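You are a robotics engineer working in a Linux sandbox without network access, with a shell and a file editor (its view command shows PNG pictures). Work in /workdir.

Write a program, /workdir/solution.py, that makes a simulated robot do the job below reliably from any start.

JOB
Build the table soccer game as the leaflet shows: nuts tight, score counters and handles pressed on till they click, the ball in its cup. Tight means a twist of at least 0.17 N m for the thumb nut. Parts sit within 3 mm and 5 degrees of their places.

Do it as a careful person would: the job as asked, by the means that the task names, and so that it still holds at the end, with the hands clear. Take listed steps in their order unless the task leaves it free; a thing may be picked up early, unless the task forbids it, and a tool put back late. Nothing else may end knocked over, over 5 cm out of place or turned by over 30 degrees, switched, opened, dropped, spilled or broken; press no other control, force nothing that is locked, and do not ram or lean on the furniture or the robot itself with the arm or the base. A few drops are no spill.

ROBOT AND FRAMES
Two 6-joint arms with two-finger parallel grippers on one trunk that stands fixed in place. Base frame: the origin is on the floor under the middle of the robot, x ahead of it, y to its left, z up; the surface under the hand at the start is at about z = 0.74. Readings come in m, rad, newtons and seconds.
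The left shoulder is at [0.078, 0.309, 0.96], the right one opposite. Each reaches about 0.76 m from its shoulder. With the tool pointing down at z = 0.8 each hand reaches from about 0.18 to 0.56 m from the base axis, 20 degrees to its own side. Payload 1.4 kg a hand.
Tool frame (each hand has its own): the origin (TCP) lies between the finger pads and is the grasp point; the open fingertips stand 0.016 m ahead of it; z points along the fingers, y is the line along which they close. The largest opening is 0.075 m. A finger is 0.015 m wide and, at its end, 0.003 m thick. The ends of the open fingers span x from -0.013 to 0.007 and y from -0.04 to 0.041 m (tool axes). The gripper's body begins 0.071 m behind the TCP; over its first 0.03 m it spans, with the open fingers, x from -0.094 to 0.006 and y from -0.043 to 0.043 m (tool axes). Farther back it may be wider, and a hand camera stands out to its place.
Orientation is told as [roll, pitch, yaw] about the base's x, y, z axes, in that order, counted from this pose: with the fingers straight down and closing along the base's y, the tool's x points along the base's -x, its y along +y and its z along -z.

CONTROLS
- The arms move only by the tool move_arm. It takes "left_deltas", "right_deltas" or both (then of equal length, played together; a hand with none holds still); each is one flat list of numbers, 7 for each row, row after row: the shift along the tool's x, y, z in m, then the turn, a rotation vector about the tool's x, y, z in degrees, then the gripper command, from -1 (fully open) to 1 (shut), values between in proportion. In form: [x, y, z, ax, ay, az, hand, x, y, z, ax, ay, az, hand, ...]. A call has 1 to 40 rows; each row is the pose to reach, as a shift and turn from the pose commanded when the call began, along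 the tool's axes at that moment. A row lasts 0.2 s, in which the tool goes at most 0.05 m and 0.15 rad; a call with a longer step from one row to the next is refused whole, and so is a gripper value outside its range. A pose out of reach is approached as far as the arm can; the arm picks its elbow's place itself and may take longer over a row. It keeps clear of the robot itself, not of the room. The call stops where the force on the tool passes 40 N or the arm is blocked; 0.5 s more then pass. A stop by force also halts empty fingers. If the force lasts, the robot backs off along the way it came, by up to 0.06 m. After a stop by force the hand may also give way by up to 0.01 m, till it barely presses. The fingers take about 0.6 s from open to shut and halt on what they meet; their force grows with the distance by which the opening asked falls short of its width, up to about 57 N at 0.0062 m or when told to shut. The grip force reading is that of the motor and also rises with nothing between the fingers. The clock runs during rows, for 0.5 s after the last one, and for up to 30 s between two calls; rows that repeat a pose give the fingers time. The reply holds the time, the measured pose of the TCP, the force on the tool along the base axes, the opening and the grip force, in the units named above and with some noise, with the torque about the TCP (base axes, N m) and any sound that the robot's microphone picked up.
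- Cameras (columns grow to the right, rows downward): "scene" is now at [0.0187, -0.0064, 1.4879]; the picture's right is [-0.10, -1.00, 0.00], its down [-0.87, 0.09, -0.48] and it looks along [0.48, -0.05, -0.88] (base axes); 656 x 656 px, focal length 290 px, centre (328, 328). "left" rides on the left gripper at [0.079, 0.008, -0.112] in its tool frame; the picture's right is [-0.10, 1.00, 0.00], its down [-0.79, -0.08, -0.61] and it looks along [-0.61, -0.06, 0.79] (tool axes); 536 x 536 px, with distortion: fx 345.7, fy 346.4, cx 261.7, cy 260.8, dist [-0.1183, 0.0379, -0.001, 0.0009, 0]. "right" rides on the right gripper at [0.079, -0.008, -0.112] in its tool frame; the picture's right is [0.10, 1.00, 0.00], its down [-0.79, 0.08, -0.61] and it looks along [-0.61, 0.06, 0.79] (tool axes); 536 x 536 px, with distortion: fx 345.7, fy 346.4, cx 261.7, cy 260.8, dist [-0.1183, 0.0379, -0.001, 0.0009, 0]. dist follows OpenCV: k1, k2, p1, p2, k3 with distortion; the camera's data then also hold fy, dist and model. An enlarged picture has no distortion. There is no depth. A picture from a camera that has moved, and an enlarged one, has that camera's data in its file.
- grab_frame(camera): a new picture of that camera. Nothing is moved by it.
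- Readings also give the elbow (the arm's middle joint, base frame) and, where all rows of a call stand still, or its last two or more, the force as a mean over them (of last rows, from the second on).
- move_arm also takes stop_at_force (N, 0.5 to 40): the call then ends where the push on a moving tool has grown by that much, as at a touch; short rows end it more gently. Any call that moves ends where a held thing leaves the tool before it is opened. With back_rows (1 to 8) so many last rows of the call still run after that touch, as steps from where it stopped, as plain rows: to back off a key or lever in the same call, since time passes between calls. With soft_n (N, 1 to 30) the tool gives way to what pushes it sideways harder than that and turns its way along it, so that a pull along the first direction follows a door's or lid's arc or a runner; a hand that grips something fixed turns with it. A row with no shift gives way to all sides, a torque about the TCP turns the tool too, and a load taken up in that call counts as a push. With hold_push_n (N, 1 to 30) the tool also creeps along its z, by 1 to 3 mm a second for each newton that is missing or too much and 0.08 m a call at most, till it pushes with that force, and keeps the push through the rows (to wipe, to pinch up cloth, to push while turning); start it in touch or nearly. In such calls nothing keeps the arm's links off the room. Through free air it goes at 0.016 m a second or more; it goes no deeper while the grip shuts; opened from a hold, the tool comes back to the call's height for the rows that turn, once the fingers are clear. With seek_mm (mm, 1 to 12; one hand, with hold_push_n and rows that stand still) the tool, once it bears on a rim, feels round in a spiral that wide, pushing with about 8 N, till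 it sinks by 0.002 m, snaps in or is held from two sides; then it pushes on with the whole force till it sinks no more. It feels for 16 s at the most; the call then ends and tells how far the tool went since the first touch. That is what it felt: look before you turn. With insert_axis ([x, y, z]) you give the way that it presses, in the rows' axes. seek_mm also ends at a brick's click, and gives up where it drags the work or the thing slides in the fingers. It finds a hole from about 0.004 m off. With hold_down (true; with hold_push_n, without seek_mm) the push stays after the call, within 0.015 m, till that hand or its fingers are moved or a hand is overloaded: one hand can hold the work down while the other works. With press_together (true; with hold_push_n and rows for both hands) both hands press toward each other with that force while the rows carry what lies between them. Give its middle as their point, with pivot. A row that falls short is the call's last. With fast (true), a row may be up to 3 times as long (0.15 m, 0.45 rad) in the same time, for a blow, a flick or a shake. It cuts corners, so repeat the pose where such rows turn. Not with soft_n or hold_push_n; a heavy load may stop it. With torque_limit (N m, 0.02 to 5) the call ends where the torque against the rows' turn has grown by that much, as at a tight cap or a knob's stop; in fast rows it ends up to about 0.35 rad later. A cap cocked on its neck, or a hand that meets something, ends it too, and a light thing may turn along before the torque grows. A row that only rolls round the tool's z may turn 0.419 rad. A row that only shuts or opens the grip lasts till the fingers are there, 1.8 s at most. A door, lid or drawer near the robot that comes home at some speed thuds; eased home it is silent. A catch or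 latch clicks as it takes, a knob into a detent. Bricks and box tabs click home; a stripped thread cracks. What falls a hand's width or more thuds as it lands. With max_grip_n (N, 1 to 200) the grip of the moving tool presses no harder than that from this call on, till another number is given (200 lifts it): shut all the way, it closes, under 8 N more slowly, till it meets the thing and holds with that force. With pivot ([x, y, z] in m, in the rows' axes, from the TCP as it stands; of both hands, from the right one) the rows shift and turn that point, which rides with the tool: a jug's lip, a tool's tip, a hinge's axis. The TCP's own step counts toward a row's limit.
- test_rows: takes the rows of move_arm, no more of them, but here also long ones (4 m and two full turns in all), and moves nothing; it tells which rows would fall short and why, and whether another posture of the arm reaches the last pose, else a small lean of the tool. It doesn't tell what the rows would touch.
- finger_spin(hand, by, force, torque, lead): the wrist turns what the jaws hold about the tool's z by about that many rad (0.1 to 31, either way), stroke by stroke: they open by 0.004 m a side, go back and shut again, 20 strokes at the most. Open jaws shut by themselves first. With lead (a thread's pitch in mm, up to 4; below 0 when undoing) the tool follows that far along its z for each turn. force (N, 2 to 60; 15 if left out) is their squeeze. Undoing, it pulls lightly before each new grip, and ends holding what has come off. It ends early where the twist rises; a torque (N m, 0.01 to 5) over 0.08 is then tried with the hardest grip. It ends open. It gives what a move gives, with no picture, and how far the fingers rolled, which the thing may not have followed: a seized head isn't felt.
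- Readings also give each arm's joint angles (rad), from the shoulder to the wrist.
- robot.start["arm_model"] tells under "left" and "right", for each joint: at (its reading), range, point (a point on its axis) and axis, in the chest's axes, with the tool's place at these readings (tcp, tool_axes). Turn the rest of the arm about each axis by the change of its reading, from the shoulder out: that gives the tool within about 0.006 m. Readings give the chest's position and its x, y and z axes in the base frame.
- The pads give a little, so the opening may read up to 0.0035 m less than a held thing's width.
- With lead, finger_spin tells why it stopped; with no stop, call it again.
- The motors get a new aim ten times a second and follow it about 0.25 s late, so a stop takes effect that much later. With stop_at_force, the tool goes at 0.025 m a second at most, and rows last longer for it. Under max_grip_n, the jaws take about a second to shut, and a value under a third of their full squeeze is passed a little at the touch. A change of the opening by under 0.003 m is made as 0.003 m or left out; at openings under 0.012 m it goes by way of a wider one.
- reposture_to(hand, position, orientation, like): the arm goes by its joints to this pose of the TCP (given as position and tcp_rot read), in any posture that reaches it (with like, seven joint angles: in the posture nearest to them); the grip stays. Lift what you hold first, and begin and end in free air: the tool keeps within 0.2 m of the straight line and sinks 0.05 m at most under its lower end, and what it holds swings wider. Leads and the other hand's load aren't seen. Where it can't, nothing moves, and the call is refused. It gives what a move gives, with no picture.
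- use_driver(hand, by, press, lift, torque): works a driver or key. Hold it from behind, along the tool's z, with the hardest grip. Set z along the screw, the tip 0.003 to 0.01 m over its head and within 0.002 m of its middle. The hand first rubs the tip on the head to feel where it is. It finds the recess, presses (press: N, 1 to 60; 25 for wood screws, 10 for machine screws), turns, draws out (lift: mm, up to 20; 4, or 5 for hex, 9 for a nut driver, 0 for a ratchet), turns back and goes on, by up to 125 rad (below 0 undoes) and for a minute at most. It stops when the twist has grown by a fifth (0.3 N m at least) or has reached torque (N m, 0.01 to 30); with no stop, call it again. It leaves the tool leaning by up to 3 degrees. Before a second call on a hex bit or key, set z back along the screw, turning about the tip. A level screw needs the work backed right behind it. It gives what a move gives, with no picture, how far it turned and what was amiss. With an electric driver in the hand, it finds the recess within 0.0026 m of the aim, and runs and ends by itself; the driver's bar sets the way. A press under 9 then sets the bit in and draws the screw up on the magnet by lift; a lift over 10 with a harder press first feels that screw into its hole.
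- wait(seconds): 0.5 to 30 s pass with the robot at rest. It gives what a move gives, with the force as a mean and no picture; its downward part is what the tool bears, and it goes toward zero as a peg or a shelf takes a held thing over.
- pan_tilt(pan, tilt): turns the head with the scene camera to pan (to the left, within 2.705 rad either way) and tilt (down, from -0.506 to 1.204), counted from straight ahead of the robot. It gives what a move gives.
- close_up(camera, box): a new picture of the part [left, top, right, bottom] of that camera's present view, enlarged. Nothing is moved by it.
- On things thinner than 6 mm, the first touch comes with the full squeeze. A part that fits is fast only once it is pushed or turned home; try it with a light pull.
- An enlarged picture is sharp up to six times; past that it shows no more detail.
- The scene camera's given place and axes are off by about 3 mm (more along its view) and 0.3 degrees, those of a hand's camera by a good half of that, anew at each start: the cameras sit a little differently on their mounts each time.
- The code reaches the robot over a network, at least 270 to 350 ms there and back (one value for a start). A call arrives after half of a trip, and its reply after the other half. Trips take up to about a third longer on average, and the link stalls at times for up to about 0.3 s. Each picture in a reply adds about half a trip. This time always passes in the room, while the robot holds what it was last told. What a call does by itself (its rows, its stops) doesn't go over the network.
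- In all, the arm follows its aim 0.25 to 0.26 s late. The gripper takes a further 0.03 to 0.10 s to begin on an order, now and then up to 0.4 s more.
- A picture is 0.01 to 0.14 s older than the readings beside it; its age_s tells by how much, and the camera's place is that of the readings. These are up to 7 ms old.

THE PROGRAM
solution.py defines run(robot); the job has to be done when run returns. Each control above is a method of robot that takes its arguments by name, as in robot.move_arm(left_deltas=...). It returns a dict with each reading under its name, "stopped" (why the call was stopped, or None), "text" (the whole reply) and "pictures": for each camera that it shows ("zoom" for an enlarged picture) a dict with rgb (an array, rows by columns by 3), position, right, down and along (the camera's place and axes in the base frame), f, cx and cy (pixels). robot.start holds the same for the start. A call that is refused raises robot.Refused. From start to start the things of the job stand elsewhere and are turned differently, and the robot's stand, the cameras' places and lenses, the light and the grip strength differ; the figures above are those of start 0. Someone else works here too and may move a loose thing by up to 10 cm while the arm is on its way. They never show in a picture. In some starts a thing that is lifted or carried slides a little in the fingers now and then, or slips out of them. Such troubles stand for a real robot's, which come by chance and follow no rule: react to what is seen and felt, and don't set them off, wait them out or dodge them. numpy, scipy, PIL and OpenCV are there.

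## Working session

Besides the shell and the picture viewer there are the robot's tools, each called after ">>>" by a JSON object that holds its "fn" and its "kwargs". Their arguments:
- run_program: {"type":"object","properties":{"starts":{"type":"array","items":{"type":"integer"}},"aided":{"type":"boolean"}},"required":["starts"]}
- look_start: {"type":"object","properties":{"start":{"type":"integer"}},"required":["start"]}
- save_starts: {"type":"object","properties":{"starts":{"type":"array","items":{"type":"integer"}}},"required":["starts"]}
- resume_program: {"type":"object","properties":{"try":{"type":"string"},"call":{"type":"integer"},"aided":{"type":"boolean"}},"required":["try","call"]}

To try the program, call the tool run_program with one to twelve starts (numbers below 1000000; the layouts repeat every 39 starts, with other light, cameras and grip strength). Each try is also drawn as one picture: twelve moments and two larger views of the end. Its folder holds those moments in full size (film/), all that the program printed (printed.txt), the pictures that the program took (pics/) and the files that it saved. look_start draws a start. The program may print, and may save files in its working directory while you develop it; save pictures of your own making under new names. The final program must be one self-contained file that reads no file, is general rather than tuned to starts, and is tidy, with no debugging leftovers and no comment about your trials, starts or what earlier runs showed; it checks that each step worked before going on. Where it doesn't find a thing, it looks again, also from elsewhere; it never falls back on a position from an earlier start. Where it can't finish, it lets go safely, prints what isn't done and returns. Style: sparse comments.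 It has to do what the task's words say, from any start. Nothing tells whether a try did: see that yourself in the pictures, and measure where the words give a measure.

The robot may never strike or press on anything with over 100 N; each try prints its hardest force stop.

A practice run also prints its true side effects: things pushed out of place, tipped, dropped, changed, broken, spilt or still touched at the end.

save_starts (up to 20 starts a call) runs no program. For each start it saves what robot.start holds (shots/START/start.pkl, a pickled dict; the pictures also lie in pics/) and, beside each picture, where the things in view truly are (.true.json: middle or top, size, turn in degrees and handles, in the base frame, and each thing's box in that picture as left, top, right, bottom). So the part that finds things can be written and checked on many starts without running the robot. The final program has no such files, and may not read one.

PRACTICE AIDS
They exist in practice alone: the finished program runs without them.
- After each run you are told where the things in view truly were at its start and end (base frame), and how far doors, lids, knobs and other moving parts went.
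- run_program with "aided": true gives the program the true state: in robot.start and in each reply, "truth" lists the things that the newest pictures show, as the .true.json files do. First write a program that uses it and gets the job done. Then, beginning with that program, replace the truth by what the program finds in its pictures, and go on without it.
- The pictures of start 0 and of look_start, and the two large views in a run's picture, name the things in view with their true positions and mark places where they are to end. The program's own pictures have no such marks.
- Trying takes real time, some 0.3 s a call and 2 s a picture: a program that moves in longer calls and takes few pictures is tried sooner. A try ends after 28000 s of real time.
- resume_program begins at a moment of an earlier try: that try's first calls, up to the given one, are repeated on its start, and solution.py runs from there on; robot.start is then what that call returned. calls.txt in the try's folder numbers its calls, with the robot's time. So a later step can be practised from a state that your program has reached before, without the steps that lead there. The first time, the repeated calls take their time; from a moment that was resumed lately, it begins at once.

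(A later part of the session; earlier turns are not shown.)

```bash
cd /workdir; cat src/i_plan.py; cat dev/final.py; df -h /workdir /tmp; du -sh runs
```

```text
# ---------------------------------------------------------------- choosing grips and stopovers

class Hop:
    """One carry: the hand, its pose on the thing, the openings at either end, and where the thing goes.

    stop counts among the stopovers and is negative at the end of the way; cost is that of the whole way.
    """

    def __init__(self, arm, grasp, width, openings, pose, stop, cost):
        self.arm, self.grasp, self.width, self.openings = arm, grasp, width, openings
        self.pose, self.stop, self.cost = pose, stop, cost


def tilt_of(T):
    return np.degrees(np.arccos(np.clip(-T[..., 2, 2], -1, 1)))


def efforts(arms, kind, poses):
    """For each pose of a thing, and each arm and grip in turn: how awkward that is, or inf."""
    costs = np.full((len(poses), len(arms), len(kind.grasps)), np.inf, np.float32)
    lowest = np.array([put(G, hand_at(round(width / MM) + 6).corners) for G, width in zip(kind.grasps, kind.widths)])
    attitudes, group = np.unique(np.round(poses[:, 2], 4) + 0.0, axis=0, return_inverse=True)
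    for k, up in enumerate(attitudes):
        askew = np.abs(kind.grasps[:, :3, 1] @ up[:3])
        usable = np.flatnonzero((askew < 0.3) & ((lowest @ up[:3]).min(1) + up[3] > TABLE + 1.2 * MM))
        rows = np.flatnonzero(group.ravel() == k)
        for part in np.array_split(rows, 1 + len(rows) * len(usable) // 30000):
            W = poses[part, None] @ kind.grasps[usable]
            for a, arm in enumerate(arms):
                slack = arm.slack(W)
                cost = kind.costs[usable] + 40 * askew[usable] ** 2 + (tilt_of(W) / 35) ** 2 + 1.2 * np.exp(-np.maximum(slack, 0) / 0.07)
                reached, spare = slack > 0.035, np.zeros(slack.shape)
                openings = np.broadcast_to(np.minimum(kind.widths[usable] + 0.016, OPEN), slack.shape)[reached]
                spare[reached] = np.minimum(*(arm.spacing(frame(Z * rise) @ W[reached], openings) for rise in (0, 0.03)))
                costs[part[:, None], a, usable] = np.where(spare > 0.002, cost + 10 * np.exp(-np.abs(spare) / 0.005), np.inf)
    return costs.reshape(len(poses), -1)


def widest(room, W, width):
    """The opening with which the hand fits round a thing here, and what the lack of space and earlier misses cost."""
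    for margin, cost in ((16, 0), (10, 0.4), (6, 1)):
        opening = min(round(width / MM) + margin, 75)
        clear = room.around(hand_at(opening), W)
        if clear > 1.5 * MM and room.over(hand_at(opening), W) > 1.5 * MM:
            return opening * MM, cost + 0.5 * (clear < 4 * MM) + 1.2 * room.missed(W)
    return None, np.inf


def route(arms, room, thing, ends, stops=None, there=None):
    """The first carry on the easiest way to one of the ends, or None.

    ends: poses and their costs. stops: poses to set it down in on the way, those it then lies in, and their costs.
    Costs are given for each pose, or for each pose and grip. there: the room at the ends, if it differs.
    """
    kind, count = thing.kind, len(ends[0])
    stops = stops or (np.zeros((0, 4, 4)), np.zeros((0, 4, 4)), np.zeros(0))
    start = thing.pose if thing.base else kind.settled(thing.pose)
    if not thing.base and kind is not CASE and room.over(kind.body, start) < min(room.around(kind.body, start) - 2 * MM, MM):
        return None
    places = np.r_[[start], stops[1]], np.r_[ends[0], stops[0]]
    take, give = costs = [efforts(arms, kind, poses) for poses in places]
    give.T[:, :count] += np.transpose(ends[1])
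    give.T[:, count:] += np.transpose(stops[2])
    finals, openings = places[1][:count, None] @ kind.grasps, {}
    for _ in range(1000):
        value = np.r_[np.zeros(count), np.full(len(stops[2]), np.inf)].astype(np.float32)
        for _ in range(5 if len(stops[2]) else 1):
            onward = give + value[:, None]
            total = take + onward.min(0) + 2
            value[count:] = total[1:].min(1)
        if np.isinf(total[0].min()):
            return None
        chain, at = [], 0
        while not chain or at > 0:
            grip = total[at].argmin()
            to = onward[:, grip].argmin()
            chain += [(0, at, grip), (1, to, grip)]
            at = to - count + 1
        worse = 0
        for key in chain:
            if key not in openings:
                side, node, grip = key
                g = grip % len(kind.grasps)
                W = places[side][node] @ kind.grasps[g]
                opening, extra = widest(side and there or room, W, kind.widths[g])
                alike = np.argwhere(np.abs(finals - W).max((2, 3)) < 1e-6) if side and node < count else [(node, g)]
                for (n, g), a in itertools.product(alike, range(len(arms))):
                    openings[side, n, a * len(kind.grasps) + g] = opening
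                    costs[side][n, a * len(kind.grasps) + g] += extra
                worse += extra
        if not worse:
            _, to, grip = chain[1]
            a, g = divmod(grip, len(kind.grasps))
            log("route", kind.name, len(chain) // 2, "hops", round(float(total[0].min()), 1), arms[a].side, len(openings), "checks", places[1][to][:2, 3] * 1000,
                "tilts", tilt_of(start @ kind.grasps[g]).round(), tilt_of(places[1][to] @ kind.grasps[g]).round())
            return Hop(arms[a], kind.grasps[g], kind.widths[g], [openings[key] for key in chain[:2]], places[1][to], to - count, total[0].min())


def free_spots(kind, taken):
    """Ways to set a thing down clear of the taken cells: as placed, as it then lies, and how cramped."""
    space, rng = distance_from(taken), np.random.default_rng(0)
    P = GROUND[48:190:6, 70:440:6].reshape(-1, 3)
    P = P[space[cells(P)] > 0.015]
    outline = kind.body.p[::max(len(kind.body.p) // 60, 1)]
    placed = np.array([flat(0, 0, rad(yaw), 0) @ poise for yaw in range(0, 360, 15) for poise in kind.poises])
    lying = np.array([shifted(kind.settled(T), -Z * TABLE) for T in placed])
    way, at = rng.integers(len(placed), size=20000), rng.integers(len(P), size=20000)
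    clear = space[cells(np.array([put(T, outline) for T in lying])[way] + P[at, None])].min(1)
    best = np.argsort(-np.minimum(clear, 0.04) - 0.025 * rng.random(len(clear)))[:200000 // len(kind.grasps)]
    best = best[clear[best] > 0.012]
    placed, lying = placed[way[best]], lying[way[best]]
    placed[:, :3, 3] += P[at[best]]
    lying[:, :3, 3] += P[at[best]]
    return placed, lying, np.maximum(0.04 - clear[best], 0) * 40 + 3 * norm(placed[:, 2, :3] - lying[:, 2, :3], axis=1)


def touching(point, way, attitudes):
    """The poses, with these attitudes, in which the tip of the shut fingers meets a face that looks against the way."""
    corners = box(-12, 2, -3, 3, 16, 16)[0] * MM @ np.transpose(attitudes, (0, 2, 1))
    depths = corners @ way
    deepest = depths.max(1, keepdims=True)
    weights = np.exp((depths - deepest) / 0.002)
    contact = np.sum(corners * weights[..., None], 1) / weights.sum(1, keepdims=True)
    poses = np.tile(np.eye(4), (len(attitudes), 1, 1))
    poses[:, :3, :3], poses[:, :3, 3] = attitudes, point - contact - way * (deepest - contact @ way[:, None])
    return poses


def leaning(toward, swings, tilts):
    """Attitudes of the tool that point down and toward a level direction, at every roll."""
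    return [turn(Z * swing) @ turn(np.cross(toward, Z) * tilt) @ turn(Z * roll) @ DOWN
            for tilt in rad(tilts) for swing in rad(swings) for roll in rad(range(0, 360, 15))]


def underside(poses, body):
    return (poses[..., 2, :3] @ body.corners.T).min(-1) + poses[..., 2, 3] - TABLE


def poke(arm, room, point, way):
    """The pose in which shut fingers can push hardest on a face that looks against the way, and how hard."""
    hand = hand_at(0)
    if abs(way[2]) > 0.5:
        attitudes = leaning(X, range(0, 360, 60), (1, 8, 15))
    else:
        attitudes = leaning(way, (-25, -12, 0, 12, 25), (42, 50, 58, 66, 75))
    poses = touching(point, way, attitudes)
    poses = poses[arm.handy(poses, 0.08) & (underside(poses, hand) > 0.02)]
    for force, T in sorted(((arm.strength(T, way), T) for T in poses), key=lambda offer: -offer[0] - 5 * (offer[1][:3, 2] @ way)):
        back = shifted(T, -0.02 * way)
        if arm.slack(back) > 0.05 and min(room.around(hand, shifted(T, -0.004 * way)), room.around(hand, back)) > 0.0025:
            return T, force
    return None, 0.0


def stroke(arms, room, centre):
    """The arm that can turn a nut farthest clockwise in one grip, and its poses about the nut's middle."""
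    best = 1, None, None
    for arm, tilt in itertools.product(arms, (0, -7, 7, -14, 14, 21, 28, 33)):
        grasp = grasps((0, 0, 0), Y, 24.6, 1.5, tilts=[tilt])[0][0]
        poses = np.array([frame(R=turn(-Z * a)) @ grasp for a in rad(range(0, 360, 6))])
        W = frame(centre) @ poses
        fine = arm.handy(W, 0.06) & arm.handy(frame(Z * 0.015) @ W, 0.02)
        if rad(6 * fine.sum() - 2 * abs(tilt)) > best[0]:
            fine[fine] = [room.around(hand_at(42), T) > 0.002 for T in W[fine]]
            order = np.roll(np.arange(len(fine)), -fine.argmin())
            for run in np.split(order, np.flatnonzero(~fine[order])):
                best = max(best, (rad(6 * len(run) - 2 * abs(tilt)), arm, poses[run[1:]]), key=lambda offer: offer[0])
    return best[1:]


def tow(arms, room, thing, fixed, taken):
    """A way to drag a thing under shut fingers to where it is easier to grip: the arm, its pose and the shift.

    The thing keeps off the fixed cells, and if it can off the taken ones. A handle would roll out from under
    the fingers, so across its length it is pushed from behind.
    """
    kind, T, hand = thing.kind, thing.kind.settled(thing.pose), hand_at(0)
    shifts = np.array([turn(Z * a)[:, 0] * far for a in rad(range(0, 360, 12)) for far in np.arange(0.03, 0.22, 0.02)])
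    ends = np.array([shifted(T, d) for d in shifts])
    swept = cells(put(T, kind.body.p[::max(len(kind.body.p) // 80, 1)]) + np.linspace(0.15, 1, 12)[:, None, None, None] * shifts[:, None])
    clear = distance_from(taken)[swept].min(2)
    beyond = np.maximum(REACH[cells(ends[:, :3, 3])] - 0.52, 0)
    costs = np.minimum(efforts(arms, kind, ends).min(1), 5 if REACH[cells(T[:3, 3])] > 0.5 else 100) + 15 * beyond + 6 * norm(shifts, axis=1)
    costs += 50 * np.maximum(0.03 * min(1 + thing.doubts, 3) - clear[-1], 0) + 6 * np.mean(clear < 0.004, 0) + 100 * fixed[swept].any((0, 2))
    long, corners = T[:3, kind.body.high.argmax()] * kind.body.high.max() * [1, 1, 0], put(T, kind.body.corners)
    along = unit(shifts) @ unit(long)
    across = (unit(shifts) - np.outer(along, unit(long))) * (kind is HANDLE)
    costs += 8 * np.abs(along) * norm(across, axis=1) + sum(2 * (norm((ends - M)[:, :2, 3], axis=1) < 0.025) for M in room.misses)
    middle = corners[corners[:, 2] > corners[:, 2].max() - 0.0005].mean(0)
    offers = []
    for arm, share in itertools.product(arms, (0, -0.4, 0.4, -0.8, 0.8) if norm(long) > 0.025 else (0,)):
        point = middle + long * share
        toward = -X if point[0] < 0.22 else unit((point - BASE[arm.side]) * [1, 1, 0])
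        poses = touching(point + 0.002 * toward, -Z, leaning(toward, (-30, -15, 0, 15, 30), range(15, 68, 6)))
        poses = poses[underside(poses, hand) > middle[2] - TABLE - 0.003]
        for W in poses[arm.handy(poses, 0.03, 0) & arm.handy(frame((0.018, 0, 0.03)) @ poses, -1, 0)]:
            offers.append((1.5 * abs(share) + tilt_of(W) / 40 + 0.03 / arm.slack(W) + room.missed(W), arm, W))
    offers = (offer for offer in sorted(offers, key=lambda offer: offer[0]) if room.around(hand, offer[2]) > 0.004 < room.over(hand, offer[2]))
    best = 50, None
    for extra, arm, W in itertools.islice(offers, 60):
        for i in np.argsort(costs)[:40]:
            start = shifted(W, -0.011 * across[i])
            end = shifted(start, shifts[i])
            if costs[i] + extra < best[0] and arm.handy(start, 0.02, 0) and arm.handy(end, 0.05, 0) and all(
                    room.around(hand, shifted(start, shifts[i] * t)) > 0.003 for t in (1, 0.75, 0.5, 0.25, 0)) and room.over(hand, end) > 0.003:
                best = costs[i] + extra, (arm, start, shifts[i])
    return best[1]

# final.py: builds solution.py without the dev statements
import ast,glob,sys
src=''.join(open(f).read() for f in sorted(glob.glob('/workdir/src/*.py')))
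drop=set()
for n in ast.walk(ast.parse(src)):
    if isinstance(n,ast.Expr) and isinstance(n.value,ast.Call) and getattr(n.value.func,'id','') in ('log','checkpoint'):
        drop|=set(range(n.lineno,n.end_lineno+1))
lines=[l for i,l in enumerate(src.split('\n'),1) if i not in drop and not l.endswith('# dev')]
src='\n'.join(lines)
import re
src=re.sub(r'\n*(\n# -{20,} [^\n]*\n)',r'\n\n\1',src); src=re.sub(r'\n{4,}','\n\n\n',src).rstrip()+'\n'
tree=ast.parse(src)
for f in ast.walk(tree):
    if isinstance(f,ast.FunctionDef):
        st={n.id for n in ast.walk(f) if isinstance(n,ast.Name) and isinstance(n.ctx,ast.Store)}|{a.arg for a in f.args.args}
        ld={n.id for n in ast.walk(f) if isinstance(n,ast.Name) and isinstance(n.ctx,ast.Load)}
        u=st-ld-{'_','self'}
        if u: print('unused in',f.name,u)
names=[n.id for n in ast.walk(tree) if isinstance(n,ast.Name) and isinstance(n.ctx,ast.Load)]+[n.attr for n in ast.walk(tree) if isinstance(n,ast.Attribute)]
for n in ast.walk(tree):
    if isinstance(n,(ast.FunctionDef,ast.ClassDef)) and n.name not in names and not n.name.startswith('__') and n.name!='run': print('never used',n.name)
for n in tree.body:
    if isinstance(n,ast.Assign):
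        for t in ast.walk(n):
            if isinstance(t,ast.Name) and isinstance(t.ctx,ast.Store) and t.id not in names: print('never used',t.id)
open(sys.argv[1] if len(sys.argv)>1 else '/workdir/solution.py','w').write(src)
print(len(src.splitlines()),'lines, longest',max(map(len,src.splitlines())))
Filesystem      Size  Used Avail Use% Mounted on
/dev/vda        252G   16G   66G  19% /
/dev/vda        252G   16G   66G  19% /
14G	runs
```

>>> {"fn": "run_program", "kwargs": {"starts": [79,80,96,100,83,27,28,29,30,31]}}

```text
start 79: the program ran to its end; ended at 1894 s after 887 calls; force stops 0; side effects: none; picture: runs/049_start79/film.png
truly, at the start (base frame, m): soccer game case middle [0.501, -0.1, 0.781], turned -88.0 degrees; red defense rod middle [0.44, 0.47, 0.776], turned -137.0 degrees; blue attack rod middle [0.465, 0.384, 0.776], turned -138.0 degrees; red attack rod middle [0.428, 0.513, 0.776], turned -138.0 degrees; blue defense rod middle [0.453, 0.427, 0.776], turned -137.0 degrees; goal middle [0.305, -0.313, 0.76], turned -34.0 degrees; side rail middle [0.441, 0.275, 0.746], turned -90.0 degrees; goal middle [0.393, -0.291, 0.76], turned -99.0 degrees; side rail middle [0.471, -0.404, 0.746], turned 102.0 degrees; small ball middle [0.279, -0.142, 0.751], turned 128.0 degrees; rod handle middle [0.297, 0.061, 0.75], turned 164.0 degrees; thumb nut middle [0.288, 0.146, 0.746], turned 56.0 degrees; rod handle middle [0.375, 0.158, 0.75], turned -6.0 degrees; thumb nut middle [0.526, 0.2, 0.746], turned 167.0 degrees; rod handle middle [0.444, 0.109, 0.75], turned -162.0 degrees; thumb nut middle [0.648, 0.205, 0.746], turned -88.0 degrees
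truly, at the end (base frame, m): soccer game case middle [0.472, 0.008, 0.781], turned -43.0 degrees; red defense rod middle [0.44, 0.47, 0.776], turned -137.0 degrees; blue attack rod middle [0.465, 0.384, 0.776], turned -138.0 degrees; red attack rod middle [0.428, 0.513, 0.776], turned -138.0 degrees; blue defense rod middle [0.453, 0.427, 0.776], turned -137.0 degrees; goal middle [0.305, -0.313, 0.76], turned -34.0 degrees; side rail middle [0.408, 0.07, 0.804], turned -43.0 degrees; goal middle [0.393, -0.291, 0.76], turned -99.0 degrees; side rail middle [0.538, -0.052, 0.804], turned 136.0 degrees; small ball middle [0.279, -0.142, 0.751], turned 128.0 degrees; rod handle middle [0.297, 0.061, 0.75], turned 164.0 degrees; thumb nut middle [0.447, -0.149, 0.816], turned -120.0 degrees; rod handle middle [0.375, 0.158, 0.75], turned -6.0 degrees; thumb nut middle [0.628, 0.043, 0.816], turned -27.0 degrees; rod handle middle [0.298, -0.212, 0.75], turned -163.0 degrees; thumb nut middle [0.499, 0.165, 0.816], turned -106.0 degrees
not done: []

start 80: the program ran to its end; ended at 1589 s after 735 calls; force stops 0; side effects: none; picture: runs/049_start80/film.png
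truly, at the start (base frame, m): soccer game case middle [0.467, -0.179, 0.781], turned -90.0 degrees; red defense rod middle [0.396, 0.439, 0.776], turned -93.0 degrees; blue attack rod middle [0.413, 0.351, 0.776], turned -97.0 degrees; red attack rod middle [0.387, 0.483, 0.776], turned -97.0 degrees; blue defense rod middle [0.405, 0.395, 0.776], turned -93.0 degrees; goal middle [0.264, -0.328, 0.76], turned -115.0 degrees; side rail middle [0.424, 0.279, 0.746], turned -89.0 degrees; goal middle [0.371, -0.344, 0.76], turned -129.0 degrees; side rail middle [0.444, -0.411, 0.746], turned -89.0 degrees; small ball middle [0.392, -0.478, 0.751], turned 94.0 degrees; rod handle middle [0.257, 0.063, 0.75], turned 153.0 degrees; thumb nut middle [0.314, 0.239, 0.746], turned -169.0 degrees; rod handle middle [0.333, 0.059, 0.75], turned 3.0 degrees; rod handle middle [0.398, 0.073, 0.75], turned 176.0 degrees; thumb nut middle [0.427, 0.177, 0.746], turned -99.0 degrees; rod handle middle [0.47, 0.059, 0.75], turned 17.0 degrees
truly, at the end (base frame, m): soccer game case middle [0.354, -0.169, 0.781], turned -94.0 degrees; red defense rod middle [0.396, 0.439, 0.776], turned -93.0 degrees; blue attack rod middle [0.413, 0.351, 0.776], turned -97.0 degrees; red attack rod middle [0.387, 0.483, 0.776], turned -97.0 degrees; blue defense rod middle [0.405, 0.395, 0.776], turned -93.0 degrees; goal middle [0.264, -0.328, 0.76], turned -115.0 degrees; side rail middle [0.362, -0.08, 0.804], turned -94.0 degrees; goal middle [0.325, -0.34, 0.76], turned -130.0 degrees; side rail middle [0.351, -0.257, 0.804], turned -94.0 degrees; small ball middle [0.392, -0.478, 0.751], turned 94.0 degrees; rod handle middle [0.257, 0.063, 0.75], turned 153.0 degrees; thumb nut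 middle [0.23, -0.072, 0.816], turned 82.0 degrees; rod handle middle [0.333, 0.059, 0.75], turned 3.0 degrees; thumb nut middle [0.218, -0.249, 0.816], turned -50.0 degrees; rod handle middle [0.398, 0.073, 0.75], turned 176.0 degrees; thumb nut middle [0.482, -0.267, 0.816], turned 59.0 degrees
not done: []

start 96: the program ran to its end; ended at 4058 s after 1890 calls; force stops 0; side effects: none; picture: runs/049_start96/film.png
truly, at the start (base frame, m): soccer game case middle [0.509, -0.195, 0.781], turned -90.0 degrees; red defense rod middle [0.559, 0.397, 0.776], turned -76.0 degrees; blue attack rod middle [0.544, 0.308, 0.776], turned -86.0 degrees; red attack rod middle [0.567, 0.441, 0.776], turned -86.0 degrees; blue defense rod middle [0.551, 0.352, 0.776], turned -76.0 degrees; goal middle [0.298, -0.226, 0.76], turned 98.0 degrees; side rail middle [0.438, 0.236, 0.746], turned -91.0 degrees; goal middle [0.411, -0.373, 0.76], turned -108.0 degrees; side rail middle [0.622, -0.523, 0.746], turned -106.0 degrees; small ball middle [0.618, -0.353, 0.751], turned 74.0 degrees; rod handle middle [0.323, 0.055, 0.75], turned -166.0 degrees; thumb nut middle [0.632, 0.076, 0.746], turned -123.0 degrees; rod handle middle [0.397, 0.042, 0.75], turned 11.0 degrees; thumb nut middle [0.554, 0.089, 0.746], turned 95.0 degrees; rod handle middle [0.463, -0.051, 0.75], turned 158.0 degrees; thumb nut middle [0.397, -0.056, 0.746], turned -173.0 degrees
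truly, at the end (base frame, m): soccer game case middle [0.45, -0.033, 0.781], turned -78.0 degrees; red defense rod middle [0.35, -0.04, 0.785], turned -169.0 degrees; blue attack rod middle [0.421, -0.053, 0.785], turned -7.0 degrees; red attack rod middle [0.482, -0.012, 0.785], turned -170.0 degrees; blue defense rod middle [0.552, -0.024, 0.785], turned -167.0 degrees; goal middle [0.3, -0.064, 0.774], turned 102.0 degrees; side rail middle [0.434, 0.055, 0.804], turned -78.0 degrees; goal middle [0.603, -0.001, 0.774], turned -78.0 degrees; side rail middle [0.47, -0.12, 0.804], turned -78.0 degrees; small ball middle [0.305, -0.133, 0.788], turned -166.0 degrees; rod handle middle [0.322, 0.097, 0.794], turned 12.0 degrees; thumb nut middle [0.563, 0.081, 0.816], turned 131.0 degrees; rod handle middle [0.581, -0.16, 0.794], turned 12.0 degrees; thumb nut middle [0.304, 0.027, 0.816], turned 36.0 degrees; rod handle middle [0.45, -0.189, 0.794], turned 12.0 degrees; thumb nut middle [0.341, -0.147, 0.816], turned -2.0 degrees
not done: []

start 100: the program ran to its end; ended at 3815 s after 1766 calls; force stops 0; side effects: none; picture: runs/049_start100/film.png
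truly, at the start (base frame, m): soccer game case middle [0.409, -0.195, 0.781], turned -90.0 degrees; red defense rod middle [0.355, 0.391, 0.776], turned -86.0 degrees; blue attack rod middle [0.351, 0.301, 0.776], turned -94.0 degrees; red attack rod middle [0.357, 0.435, 0.776], turned -94.0 degrees; blue defense rod middle [0.353, 0.346, 0.776], turned -86.0 degrees; goal middle [0.26, -0.367, 0.76], turned 3.0 degrees; side rail middle [0.35, 0.215, 0.746], turned -101.0 degrees; goal middle [0.511, -0.358, 0.76], turned 161.0 degrees; side rail middle [0.345, -0.437, 0.746], turned -84.0 degrees; small ball middle [0.195, -0.318, 0.751], turned 71.0 degrees; rod handle middle [0.234, 0.009, 0.75], turned 156.0 degrees; thumb nut middle [0.381, -0.01, 0.746], turned 125.0 degrees; rod handle middle [0.306, 0.05, 0.75], turned -2.0 degrees; thumb nut middle [0.572, 0.163, 0.746], turned 107.0 degrees; rod handle middle [0.323, -0.045, 0.75], turned -168.0 degrees; thumb nut middle [0.196, -0.095, 0.746], turned 50.0 degrees
truly, at the end (base frame, m): soccer game case middle [0.469, -0.03, 0.781], turned -77.0 degrees; red defense rod middle [0.368, -0.036, 0.785], turned 13.0 degrees; blue attack rod middle [0.439, -0.051, 0.785], turned 13.0 degrees; red attack rod middle [0.499, -0.007, 0.785], turned 13.0 degrees; blue defense rod middle [0.569, -0.019, 0.785], turned 13.0 degrees; goal middle [0.62, 0.004, 0.774], turned -77.0 degrees; side rail middle [0.452, 0.057, 0.804], turned -77.0 degrees; goal middle [0.319, -0.063, 0.774], turned 103.0 degrees; side rail middle [0.489, -0.116, 0.804], turned -77.0 degrees; small ball middle [0.325, -0.132, 0.788], turned -8.0 degrees; rod handle middle [0.469, 0.128, 0.794], turned 13.0 degrees; thumb nut middle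 [0.361, -0.145, 0.816], turned 49.0 degrees; rod handle middle [0.338, 0.1, 0.794], turned -167.0 degrees; thumb nut middle [0.58, 0.086, 0.816], turned 51.0 degrees; rod handle middle [0.6, -0.155, 0.794], turned 13.0 degrees; thumb nut middle [0.619, -0.088, 0.816], turned 56.0 degrees
not done: []

start 83: the program ran to its end; ended at 3685 s after 1207 calls; force stops 0; side effects: none; picture: runs/049_start83/film.png
truly, at the start (base frame, m): soccer game case middle [0.462, -0.141, 0.781], turned -92.0 degrees; red defense rod middle [0.402, 0.457, 0.776], turned -82.0 degrees; blue attack rod middle [0.39, 0.368, 0.776], turned -92.0 degrees; red attack rod middle [0.407, 0.502, 0.776], turned -92.0 degrees; blue defense rod middle [0.396, 0.412, 0.776], turned -82.0 degrees; goal middle [0.309, -0.321, 0.76], turned -96.0 degrees; side rail middle [0.628, 0.219, 0.746], turned -93.0 degrees; goal middle [0.366, -0.296, 0.76], turned -92.0 degrees; side rail middle [0.432, -0.43, 0.746], turned 101.0 degrees; small ball middle [0.505, -0.326, 0.751], turned -94.0 degrees; rod handle middle [0.258, 0.059, 0.75], turned 160.0 degrees; thumb nut middle [0.329, 0.24, 0.746], turned -158.0 degrees; rod handle middle [0.347, 0.062, 0.75], turned 23.0 degrees; thumb nut middle [0.662, 0.082, 0.746], turned -108.0 degrees; rod handle middle [0.417, 0.128, 0.75], turned 174.0 degrees; thumb nut middle [0.409, 0.204, 0.746], turned 10.0 degrees
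truly, at the end (base frame, m): soccer game case middle [0.348, 0.002, 0.786], turned -138.0 degrees; red defense rod middle [0.288, 0.087, 0.798], turned -162.0 degrees; blue attack rod middle [0.305, 0.014, 0.794], turned -151.0 degrees; red attack rod middle [0.384, -0.014, 0.789], turned 132.0 degrees; blue defense rod middle [0.41, -0.081, 0.787], turned 132.0 degrees; goal middle [0.194, 0.105, 0.762], turned -49.0 degrees; side rail middle [0.285, -0.06, 0.809], turned 43.0 degrees; goal middle [0.503, -0.163, 0.755], turned -123.0 degrees; side rail middle [0.279, 0.259, 0.746], turned -36.0 degrees; small ball middle [0.505, -0.326, 0.751], turned -94.0 degrees; rod handle middle [0.266, 0.236, 0.762], turned 171.0 degrees; thumb nut middle [0.307, 0.228, 0.746], turned -5.0 degrees; thumb nut middle [0.662, 0.082, 0.746], turned -108.0 degrees; rod handle middle [0.43, 0.134, 0.751], turned 8.0 degrees; thumb nut middle [0.327, 0.157, 0.831], turned 21.0 degrees; rod handle middle [0.282, -0.253, 0.75], turned 31.0 degrees
nut: the case is not where it was
thumb nut: the case is not where it was
thumb nut: the way for the case could not be cleared
thumb nut: the way for the case could not be cleared
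thumb nut: the way for the case could not be cleared
thumb nut: the way for the case could not be cleared
thumb nut: the way for the case could not be cleared
thumb nut: the way for the case could not be cleared
GAVE UP Trouble('the thumb nut could not be fitted')
blue score counter: it cannot be brought to its place
blue score counter: the way for the case could not be cleared
blue score counter: the way for the case could not be cleared
blue score counter: the way for the case could not be cleared
blue score counter: the way for the case could not be cleared
blue score counter: the way for the case could not be cleared
blue score counter: the way for the case could not be cleared
blue score counter: the way for the case could not be cleared
blue score counter: the way for the case could not be cleared
GAVE UP Trouble('the blue score counter could not be fitted')
handle of the red defense rod: the way for the case could not be cleared
handle of the red defense rod: the way for the case could not be cleared
handle of the red defense rod: the way for the case could not be cleared
handle of the red defense rod: the way for the case could not be cleared
handle of the red defense rod: the way for the case could not be cleared
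handle of the red defense rod: the way for the case could not be cleared
handle of the red defense rod: the way for the case could not be cleared
handle of the red defense rod: the way for the case could not be cleared
handle of the red defense rod: the way for the case could not be cleared
GAVE UP Trouble('the handle of the red defense rod could not be fitted')
ball: the way for the case could not be cleared
ball: the way for the case could not be cleared
ball: the way for the case could not be cleared
ball: the way for the case could not be cleared
ball: the way for the case could not be cleared
ball: the way for the case could not be cleared
ball: the way for the case could not be cleared
ball: the way for the case could not be cleared
ball: the way for the case could not be cleared
GAVE UP Trouble('the ball could not be fitted')
not done: ['thumb nut', 'thumb nut', 'thumb nut', 'red score counter', 'blue score counter', 'handle of the red defense rod', 'handle of the red attack rod', 'handle of the blue attack rod', 'handle of the blue defense rod', 'ball']

start 27: the program ran to its end; ended at 6037 s after 2716 calls; force stops 0; side effects: kicker handle3 is still touched; picture: runs/049_start27/film.png
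truly, at the start (base frame, m): soccer game case middle [0.466, -0.198, 0.781], turned 95.0 degrees; red defense rod middle [0.435, 0.382, 0.776], turned -46.0 degrees; blue attack rod middle [0.397, 0.3, 0.776], turned -52.0 degrees; red attack rod middle [0.454, 0.423, 0.776], turned -52.0 degrees; blue defense rod middle [0.416, 0.341, 0.776], turned -46.0 degrees; goal middle [0.311, -0.397, 0.76], turned 158.0 degrees; side rail middle [0.388, 0.196, 0.746], turned -88.0 degrees; goal middle [0.518, -0.397, 0.76], turned -75.0 degrees; side rail middle [0.491, -0.493, 0.746], turned -83.0 degrees; rod handle middle [0.266, 0.014, 0.75], turned 161.0 degrees; thumb nut middle [0.237, -0.153, 0.746], turned 81.0 degrees; rod handle middle [0.325, 0.019, 0.75], turned -28.0 degrees; thumb nut middle [0.511, 0.099, 0.746], turned -29.0 degrees; rod handle middle [0.524, 0.022, 0.75], turned -176.0 degrees; thumb nut middle [0.664, 0.205, 0.746], turned 91.0 degrees; rod handle middle [0.46, 0.069, 0.75], turned -1.0 degrees
truly, at the end (base frame, m): soccer game case middle [0.379, -0.052, 0.781], turned 92.0 degrees; red defense rod middle [0.478, -0.062, 0.785], turned 1.0 degrees; blue attack rod middle [0.413, -0.04, 0.785], turned -178.0 degrees; red attack rod middle [0.344, -0.067, 0.785], turned 1.0 degrees; blue defense rod middle [0.276, -0.042, 0.785], turned 2.0 degrees; goal middle [0.224, -0.057, 0.774], turned 92.0 degrees; side rail middle [0.286, 0.2, 0.749], turned -12.0 degrees; goal middle [0.532, -0.047, 0.774], turned -88.0 degrees; side rail middle [0.376, 0.037, 0.804], turned -88.0 degrees; small ball middle [0.587, -0.402, 0.751], turned 7.0 degrees; rod handle middle [0.483, -0.201, 0.794], turned 2.0 degrees; thumb nut middle [0.249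, -0.145, 0.816], turned 51.0 degrees; rod handle middle [0.348, -0.206, 0.794], turned -178.0 degrees; thumb nut middle [0.507, 0.042, 0.816], turned 132.0 degrees; rod handle middle [0.408, 0.1, 0.794], turned 2.0 degrees; thumb nut middle [0.513, -0.136, 0.816], turned 33.0 degrees
side rail: the side rail was dropped
side rail: a side rail was not found
side rail: a side rail was not found
side rail: a side rail was not found
side rail: a side rail was not found
side rail: a side rail was not found
side rail: a side rail was not found
side rail: a side rail was not found
side rail: a side rail was not found
GAVE UP Trouble('the side rail could not be fitted')
handle of the blue defense rod: it did not go in
ile "solution.py", line 1972, in lay
    self.travel(arm, arm.lifted(pose @ inv(thing.local), 0.02))
    ~~~~~~~~~~~^^^^^^^^^^^^^^^^^^^^^^^^^^^^^^^^^^^^^^^^^^^^^^^^
  File "solution.py", line 2680, in _dropping
    if _TAPE[0].t > CAP: raise Cap()
                         ^^^^^^^^^^^
<run_path>.Cap

start 28: the program ran to its end; ended at 3894 s after 1848 calls; force stops 0; side effects: none; picture: runs/049_start28/film.png
truly, at the start (base frame, m): soccer game case middle [0.449, -0.137, 0.781], turned -86.0 degrees; red defense rod middle [0.448, 0.396, 0.776], turned 61.0 degrees; blue attack rod middle [0.448, 0.306, 0.776], turned 119.0 degrees; red attack rod middle [0.447, 0.441, 0.776], turned 119.0 degrees; blue defense rod middle [0.448, 0.351, 0.776], turned 61.0 degrees; goal middle [0.326, -0.358, 0.76], turned 58.0 degrees; side rail middle [0.42, 0.25, 0.746], turned -90.0 degrees; goal middle [0.461, -0.462, 0.76], turned 105.0 degrees; side rail middle [0.527, -0.384, 0.746], turned -94.0 degrees; small ball middle [0.406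, -0.29, 0.751], turned -115.0 degrees; rod handle middle [0.296, 0.017, 0.75], turned 168.0 degrees; thumb nut middle [0.379, 0.192, 0.746], turned -178.0 degrees; rod handle middle [0.355, 0.122, 0.75], turned 10.0 degrees; thumb nut middle [0.472, 0.177, 0.746], turned 67.0 degrees; rod handle middle [0.405, 0.099, 0.75], turned -179.0 degrees; thumb nut middle [0.234, -0.004, 0.746], turned -118.0 degrees
truly, at the end (base frame, m): soccer game case middle [0.469, -0.028, 0.781], turned -78.0 degrees; red defense rod middle [0.368, -0.033, 0.785], turned 13.0 degrees; blue attack rod middle [0.439, -0.047, 0.785], turned 12.0 degrees; red attack rod middle [0.499, -0.004, 0.785], turned 12.0 degrees; blue defense rod middle [0.57, -0.02, 0.785], turned 12.0 degrees; goal middle [0.319, -0.06, 0.774], turned 102.0 degrees; side rail middle [0.452, 0.06, 0.804], turned 102.0 degrees; goal middle [0.62, 0.005, 0.774], turned -78.0 degrees; side rail middle [0.489, -0.114, 0.804], turned -78.0 degrees; small ball middle [0.325, -0.129, 0.788], turned 177.0 degrees; rod handle middle [0.339, 0.103, 0.794], turned -168.0 degrees; thumb nut middle [0.36, -0.143, 0.816], turned 34.0 degrees; rod handle middle [0.47, 0.133, 0.794], turned -168.0 degrees; thumb nut middle [0.323, 0.031, 0.816], turned -103.0 degrees; rod handle middle [0.601, -0.156, 0.794], turned -168.0 degrees; rod handle middle [0.469, -0.183, 0.794], turned 12.0 degrees
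side rail: it did not go in
not done: []

start 29: the program ran to its end; ended at 6018 s after 4272 calls; force stops 0; side effects: none; picture: runs/049_start29/film.png
truly, at the start (base frame, m): soccer game case middle [0.429, -0.149, 0.781], turned -89.0 degrees; red defense rod middle [0.506, 0.438, 0.776], turned -87.0 degrees; blue attack rod middle [0.499, 0.348, 0.776], turned -95.0 degrees; red attack rod middle [0.51, 0.483, 0.776], turned -95.0 degrees; blue defense rod middle [0.503, 0.393, 0.776], turned -87.0 degrees; goal middle [0.284, -0.315, 0.76], turned 91.0 degrees; side rail middle [0.496, 0.204, 0.746], turned -83.0 degrees; goal middle [0.306, -0.382, 0.76], turned 0.0 degrees; side rail middle [0.41, -0.469, 0.746], turned -84.0 degrees; small ball middle [0.239, -0.29, 0.751], turned 166.0 degrees; rod handle middle [0.277, 0.053, 0.75], turned -171.0 degrees; thumb nut middle [0.313, -0.014, 0.746], turned 68.0 degrees; rod handle middle [0.344, 0.062, 0.75], turned 9.0 degrees; thumb nut middle [0.307, 0.218, 0.746], turned -22.0 degrees; rod handle middle [0.515, 0.113, 0.75], turned -157.0 degrees; thumb nut middle [0.499, -0.003, 0.746], turned 97.0 degrees
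truly, at the end (base frame, m): soccer game case middle [0.429, -0.149, 0.781], turned -89.0 degrees; red defense rod middle [0.506, 0.438, 0.776], turned -87.0 degrees; blue attack rod middle [0.499, 0.348, 0.776], turned -95.0 degrees; red attack rod middle [0.51, 0.483, 0.776], turned -95.0 degrees; blue defense rod middle [0.503, 0.393, 0.776], turned -87.0 degrees; goal middle [0.338, -0.309, 0.76], turned 107.0 degrees; side rail middle [0.496, 0.204, 0.746], turned -83.0 degrees; goal middle [0.276, -0.15, 0.774], turned 91.0 degrees; side rail middle [0.41, -0.469, 0.746], turned -84.0 degrees; small ball middle [0.27, -0.387, 0.751], turned -164.0 degrees; rod handle middle [0.344, 0.062, 0.75], turned 9.0 degrees; thumb nut middle [0.307, 0.218, 0.746], turned -22.0 degrees; rod handle middle [0.515, 0.113, 0.75], turned -157.0 degrees; thumb nut middle [0.499, -0.003, 0.746], turned 97.0 degrees; rod handle middle [0.427, 0.002, 0.75], turned -13.0 degrees; thumb nut middle [0.332, 0.126, 0.746], turned -27.0 degrees
goal: the goal was dropped
goal: the way for the case could not be cleared
goal: the way for the case could not be cleared
goal: the way for the case could not be cleared
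goal: the way for the case could not be cleared
goal: the way for the case could not be cleared
weep
    yield self.visit(arm, T[best])
          ~~~~~~~~~~^^^^^^^^^^^^^^
  File "solution.py", line 1383, in visit
    self.travel(arm, T)
    ~~~~~~~~~~~^^^^^^^^
  File "solution.py", line 2680, in _dropping
    if _TAPE[0].t > CAP: raise Cap()
                         ^^^^^^^^^^^
<run_path>.Cap

start 30: the program ran to its end; ended at 3811 s after 1794 calls; force stops 0; side effects: none; picture: runs/049_start30/film.png
truly, at the start (base frame, m): soccer game case middle [0.465, -0.151, 0.781], turned -88.0 degrees; red defense rod middle [0.412, 0.452, 0.776], turned -74.0 degrees; blue attack rod middle [0.405, 0.363, 0.776], turned -85.0 degrees; red attack rod middle [0.415, 0.497, 0.776], turned -85.0 degrees; blue defense rod middle [0.408, 0.407, 0.776], turned -74.0 degrees; goal middle [0.276, -0.317, 0.76], turned -102.0 degrees; side rail middle [0.472, 0.262, 0.746], turned 89.0 degrees; goal middle [0.426, -0.467, 0.76], turned -16.0 degrees; side rail middle [0.445, -0.413, 0.746], turned -92.0 degrees; small ball middle [0.375, -0.358, 0.751], turned -158.0 degrees; rod handle middle [0.256, 0.103, 0.75], turned -158.0 degrees; thumb nut middle [0.256, -0.156, 0.746], turned 1.0 degrees; rod handle middle [0.354, 0.051, 0.75], turned -16.0 degrees; thumb nut middle [0.358, 0.162, 0.746], turned 22.0 degrees; rod handle middle [0.401, 0.061, 0.75], turned -175.0 degrees; thumb nut middle [0.255, -0.074, 0.746], turned 21.0 degrees
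truly, at the end (base frame, m): soccer game case middle [0.453, -0.038, 0.781], turned -78.0 degrees; red defense rod middle [0.353, -0.041, 0.785], turned 180.0 degrees; blue attack rod middle [0.424, -0.057, 0.785], turned 11.0 degrees; red attack rod middle [0.485, -0.018, 0.785], turned 12.0 degrees; blue defense rod middle [0.555, -0.032, 0.785], turned 12.0 degrees; goal middle [0.303, -0.068, 0.774], turned 101.0 degrees; side rail middle [0.472, -0.125, 0.804], turned -78.0 degrees; goal middle [0.606, -0.006, 0.774], turned -78.0 degrees; side rail middle [0.437, 0.05, 0.804], turned -78.0 degrees; small ball middle [0.308, -0.137, 0.788], turned -24.0 degrees; rod handle middle [0.325, 0.096, 0.794], turned 176.0 degrees; thumb nut middle [0.602, -0.099, 0.816], turned 2.0 degrees; thumb nut middle [0.343, -0.151, 0.816], turned 141.0 degrees; rod handle middle [0.584, -0.168, 0.794], turned 12.0 degrees; rod handle middle [0.452, -0.193, 0.794], turned 12.0 degrees; thumb nut middle [0.307, 0.023, 0.816], turned 80.0 degrees
not done: []

start 31: the program ran to its end; ended at 5404 s after 2458 calls; force stops 0; side effects: kicker ball ring was pushed out of place; picture: runs/049_start31/film.png
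truly, at the start (base frame, m): soccer game case middle [0.454, -0.139, 0.781], turned -91.0 degrees; red defense rod middle [0.375, 0.427, 0.776], turned -87.0 degrees; blue attack rod middle [0.37, 0.337, 0.776], turned -95.0 degrees; red attack rod middle [0.377, 0.472, 0.776], turned -95.0 degrees; blue defense rod middle [0.372, 0.382, 0.776], turned -87.0 degrees; goal middle [0.313, -0.3, 0.76], turned 92.0 degrees; side rail middle [0.397, 0.261, 0.746], turned -86.0 degrees; goal middle [0.384, -0.341, 0.76], turned -40.0 degrees; side rail middle [0.418, -0.439, 0.746], turned -82.0 degrees; small ball middle [0.261, -0.285, 0.751], turned -160.0 degrees; rod handle middle [0.274, 0.009, 0.75], turned -167.0 degrees; thumb nut middle [0.248, -0.221, 0.746], turned 5.0 degrees; rod handle middle [0.287, 0.098, 0.75], turned 2.0 degrees; thumb nut middle [0.411, 0.005, 0.746], turned -155.0 degrees; rod handle middle [0.397, 0.087, 0.75], turned 178.0 degrees; thumb nut middle [0.339, 0.004, 0.746], turned -96.0 degrees
truly, at the end (base frame, m): soccer game case middle [0.446, -0.012, 0.781], turned -74.0 degrees; red defense rod middle [0.345, -0.024, 0.785], turned 17.0 degrees; blue attack rod middle [0.418, -0.035, 0.785], turned 16.0 degrees; red attack rod middle [0.475, 0.008, 0.785], turned 16.0 degrees; blue defense rod middle [0.55, 0.003, 0.785], turned -164.0 degrees; goal middle [0.299, -0.054, 0.774], turned 106.0 degrees; side rail middle [0.352, -0.337, 0.746], turned -45.0 degrees; goal middle [0.595, 0.032, 0.774], turned -74.0 degrees; side rail middle [0.426, 0.06, 0.805], turned -80.0 degrees; small ball middle [0.309, -0.123, 0.788], turned -105.0 degrees; rod handle middle [0.409, -0.236, 0.751], turned 123.0 degrees; rod handle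 middle [0.306, 0.11, 0.794], turned 17.0 degrees; thumb nut middle [0.549, 0.111, 0.816], turned -174.0 degrees; rod handle middle [0.298, -0.473, 0.751], turned -5.0 degrees; thumb nut middle [0.599, -0.06, 0.816], turned -148.0 degrees; rod handle middle [0.395, -0.177, 0.75], turned -172.0 degrees
blue attack rod: it did not go in
side rail: the case is not where it was
handle of the red defense rod: it did not click
handle of the red defense rod: it did not click
handle of the red defense rod: it did not click
handle of the red defense rod: a move was cut short
handle of the red defense rod: it did not click
handle of the red defense rod: a move was cut short
handle of the red defense rod: it did not click
handle of the blue attack rod: it did not go in
handle of the blue attack rod: it did not go in
handle of the blue attack rod: it did not click
handle of the blue attack rod: it did not click
handle of the blue attack rod: it did not click
handle of the blue attack rod: it did not click
handle of the blue attack rod: it did not click
handle of the blue attack rod: it did not click
handle of the blue attack rod: it did not click
GAVE UP Trouble('the handle of the blue attack rod could not be fitted')
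not done: ['handle of the red attack rod', 'handle of the blue attack rod', 'handle of the blue defense rod']
```

```bash
cd /workdir; cat dev/lf.sh; for s in 83 27 29 31; do wc -l runs/049_start$s/log.txt; done; grep -n "DONE\|TROUBLE\|GAVE" runs/049_start83/log.txt | head -40
```

```text
#!/bin/bash
# lf.sh RUN from to [pattern to drop]: compact log
awk -F'[][ ]' -v a=$2 -v b=$3 '$2>=a && $2<=b' /workdir/runs/$1/log.txt | grep -v "${4:-  fit \|hover\|at grasp\|CHECKP\|laid}" | sed 's/array//g; s/  */ /g; s/\(\.[0-9]\)[0-9]*/\1/g; s/\[ /[/g' | cut -c1-${5:-150}
717 runs/049_start83/log.txt
1324 runs/049_start27/log.txt
4098 runs/049_start29/log.txt
1516 runs/049_start31/log.txt
43:[88 194s] DONE goal
95:[179 390s] DONE goal
119:[206 445s] DONE red attack rod
143:[232 499s] DONE red defense rod
187:[283 612s] DONE blue defense rod
230:[335 725s] DONE blue attack rod
253:[359 771s] DONE side rail
287:[404 868s] DONE side rail
382:[550 1168s] DONE thumb nut
394:[564 1207s] TROUBLE the case is not where it was
452:[634 1342s] TROUBLE the case is not where it was
457:[650 1376s] TROUBLE the case is not where it was
505:[781 1774s] TROUBLE the way for the case could not be cleared
510:[791 1828s] TROUBLE the way for the case could not be cleared
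515:[801 1878s] TROUBLE the way for the case could not be cleared
520:[811 1931s] TROUBLE the way for the case could not be cleared
525:[821 1979s] TROUBLE the way for the case could not be cleared
530:[831 2026s] TROUBLE the way for the case could not be cleared
531:[831 2026s] GAVE UP the thumb nut could not be fitted 
535:[837 2050s] TROUBLE it cannot be brought to its place
540:[847 2101s] TROUBLE the way for the case could not be cleared
545:[857 2150s] TROUBLE the way for the case could not be cleared
550:[867 2198s] TROUBLE the way for the case could not be cleared
555:[877 2245s] TROUBLE the way for the case could not be cleared
560:[887 2294s] TROUBLE the way for the case could not be cleared
565:[897 2345s] TROUBLE the way for the case could not be cleared
570:[907 2394s] TROUBLE the way for the case could not be cleared
575:[917 2443s] TROUBLE the way for the case could not be cleared
576:[917 2443s] GAVE UP the blue score counter could not be fitted 
626:[1028 2801s] TROUBLE the way for the case could not be cleared
631:[1038 2850s] TROUBLE the way for the case could not be cleared
636:[1048 2901s] TROUBLE the way for the case could not be cleared
641:[1058 2951s] TROUBLE the way for the case could not be cleared
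646:[1068 3004s] TROUBLE the way for the case could not be cleared
651:[1078 3057s] TROUBLE the way for the case could not be cleared
656:[1088 3109s] TROUBLE the way for the case could not be cleared
661:[1098 3159s] TROUBLE the way for the case could not be cleared
666:[1108 3210s] TROUBLE the way for the case could not be cleared
667:[1108 3210s] GAVE UP the handle of the red defense rod could not be fitted 
673:[1118 3258s] TROUBLE the way for the case could not be cleared
```

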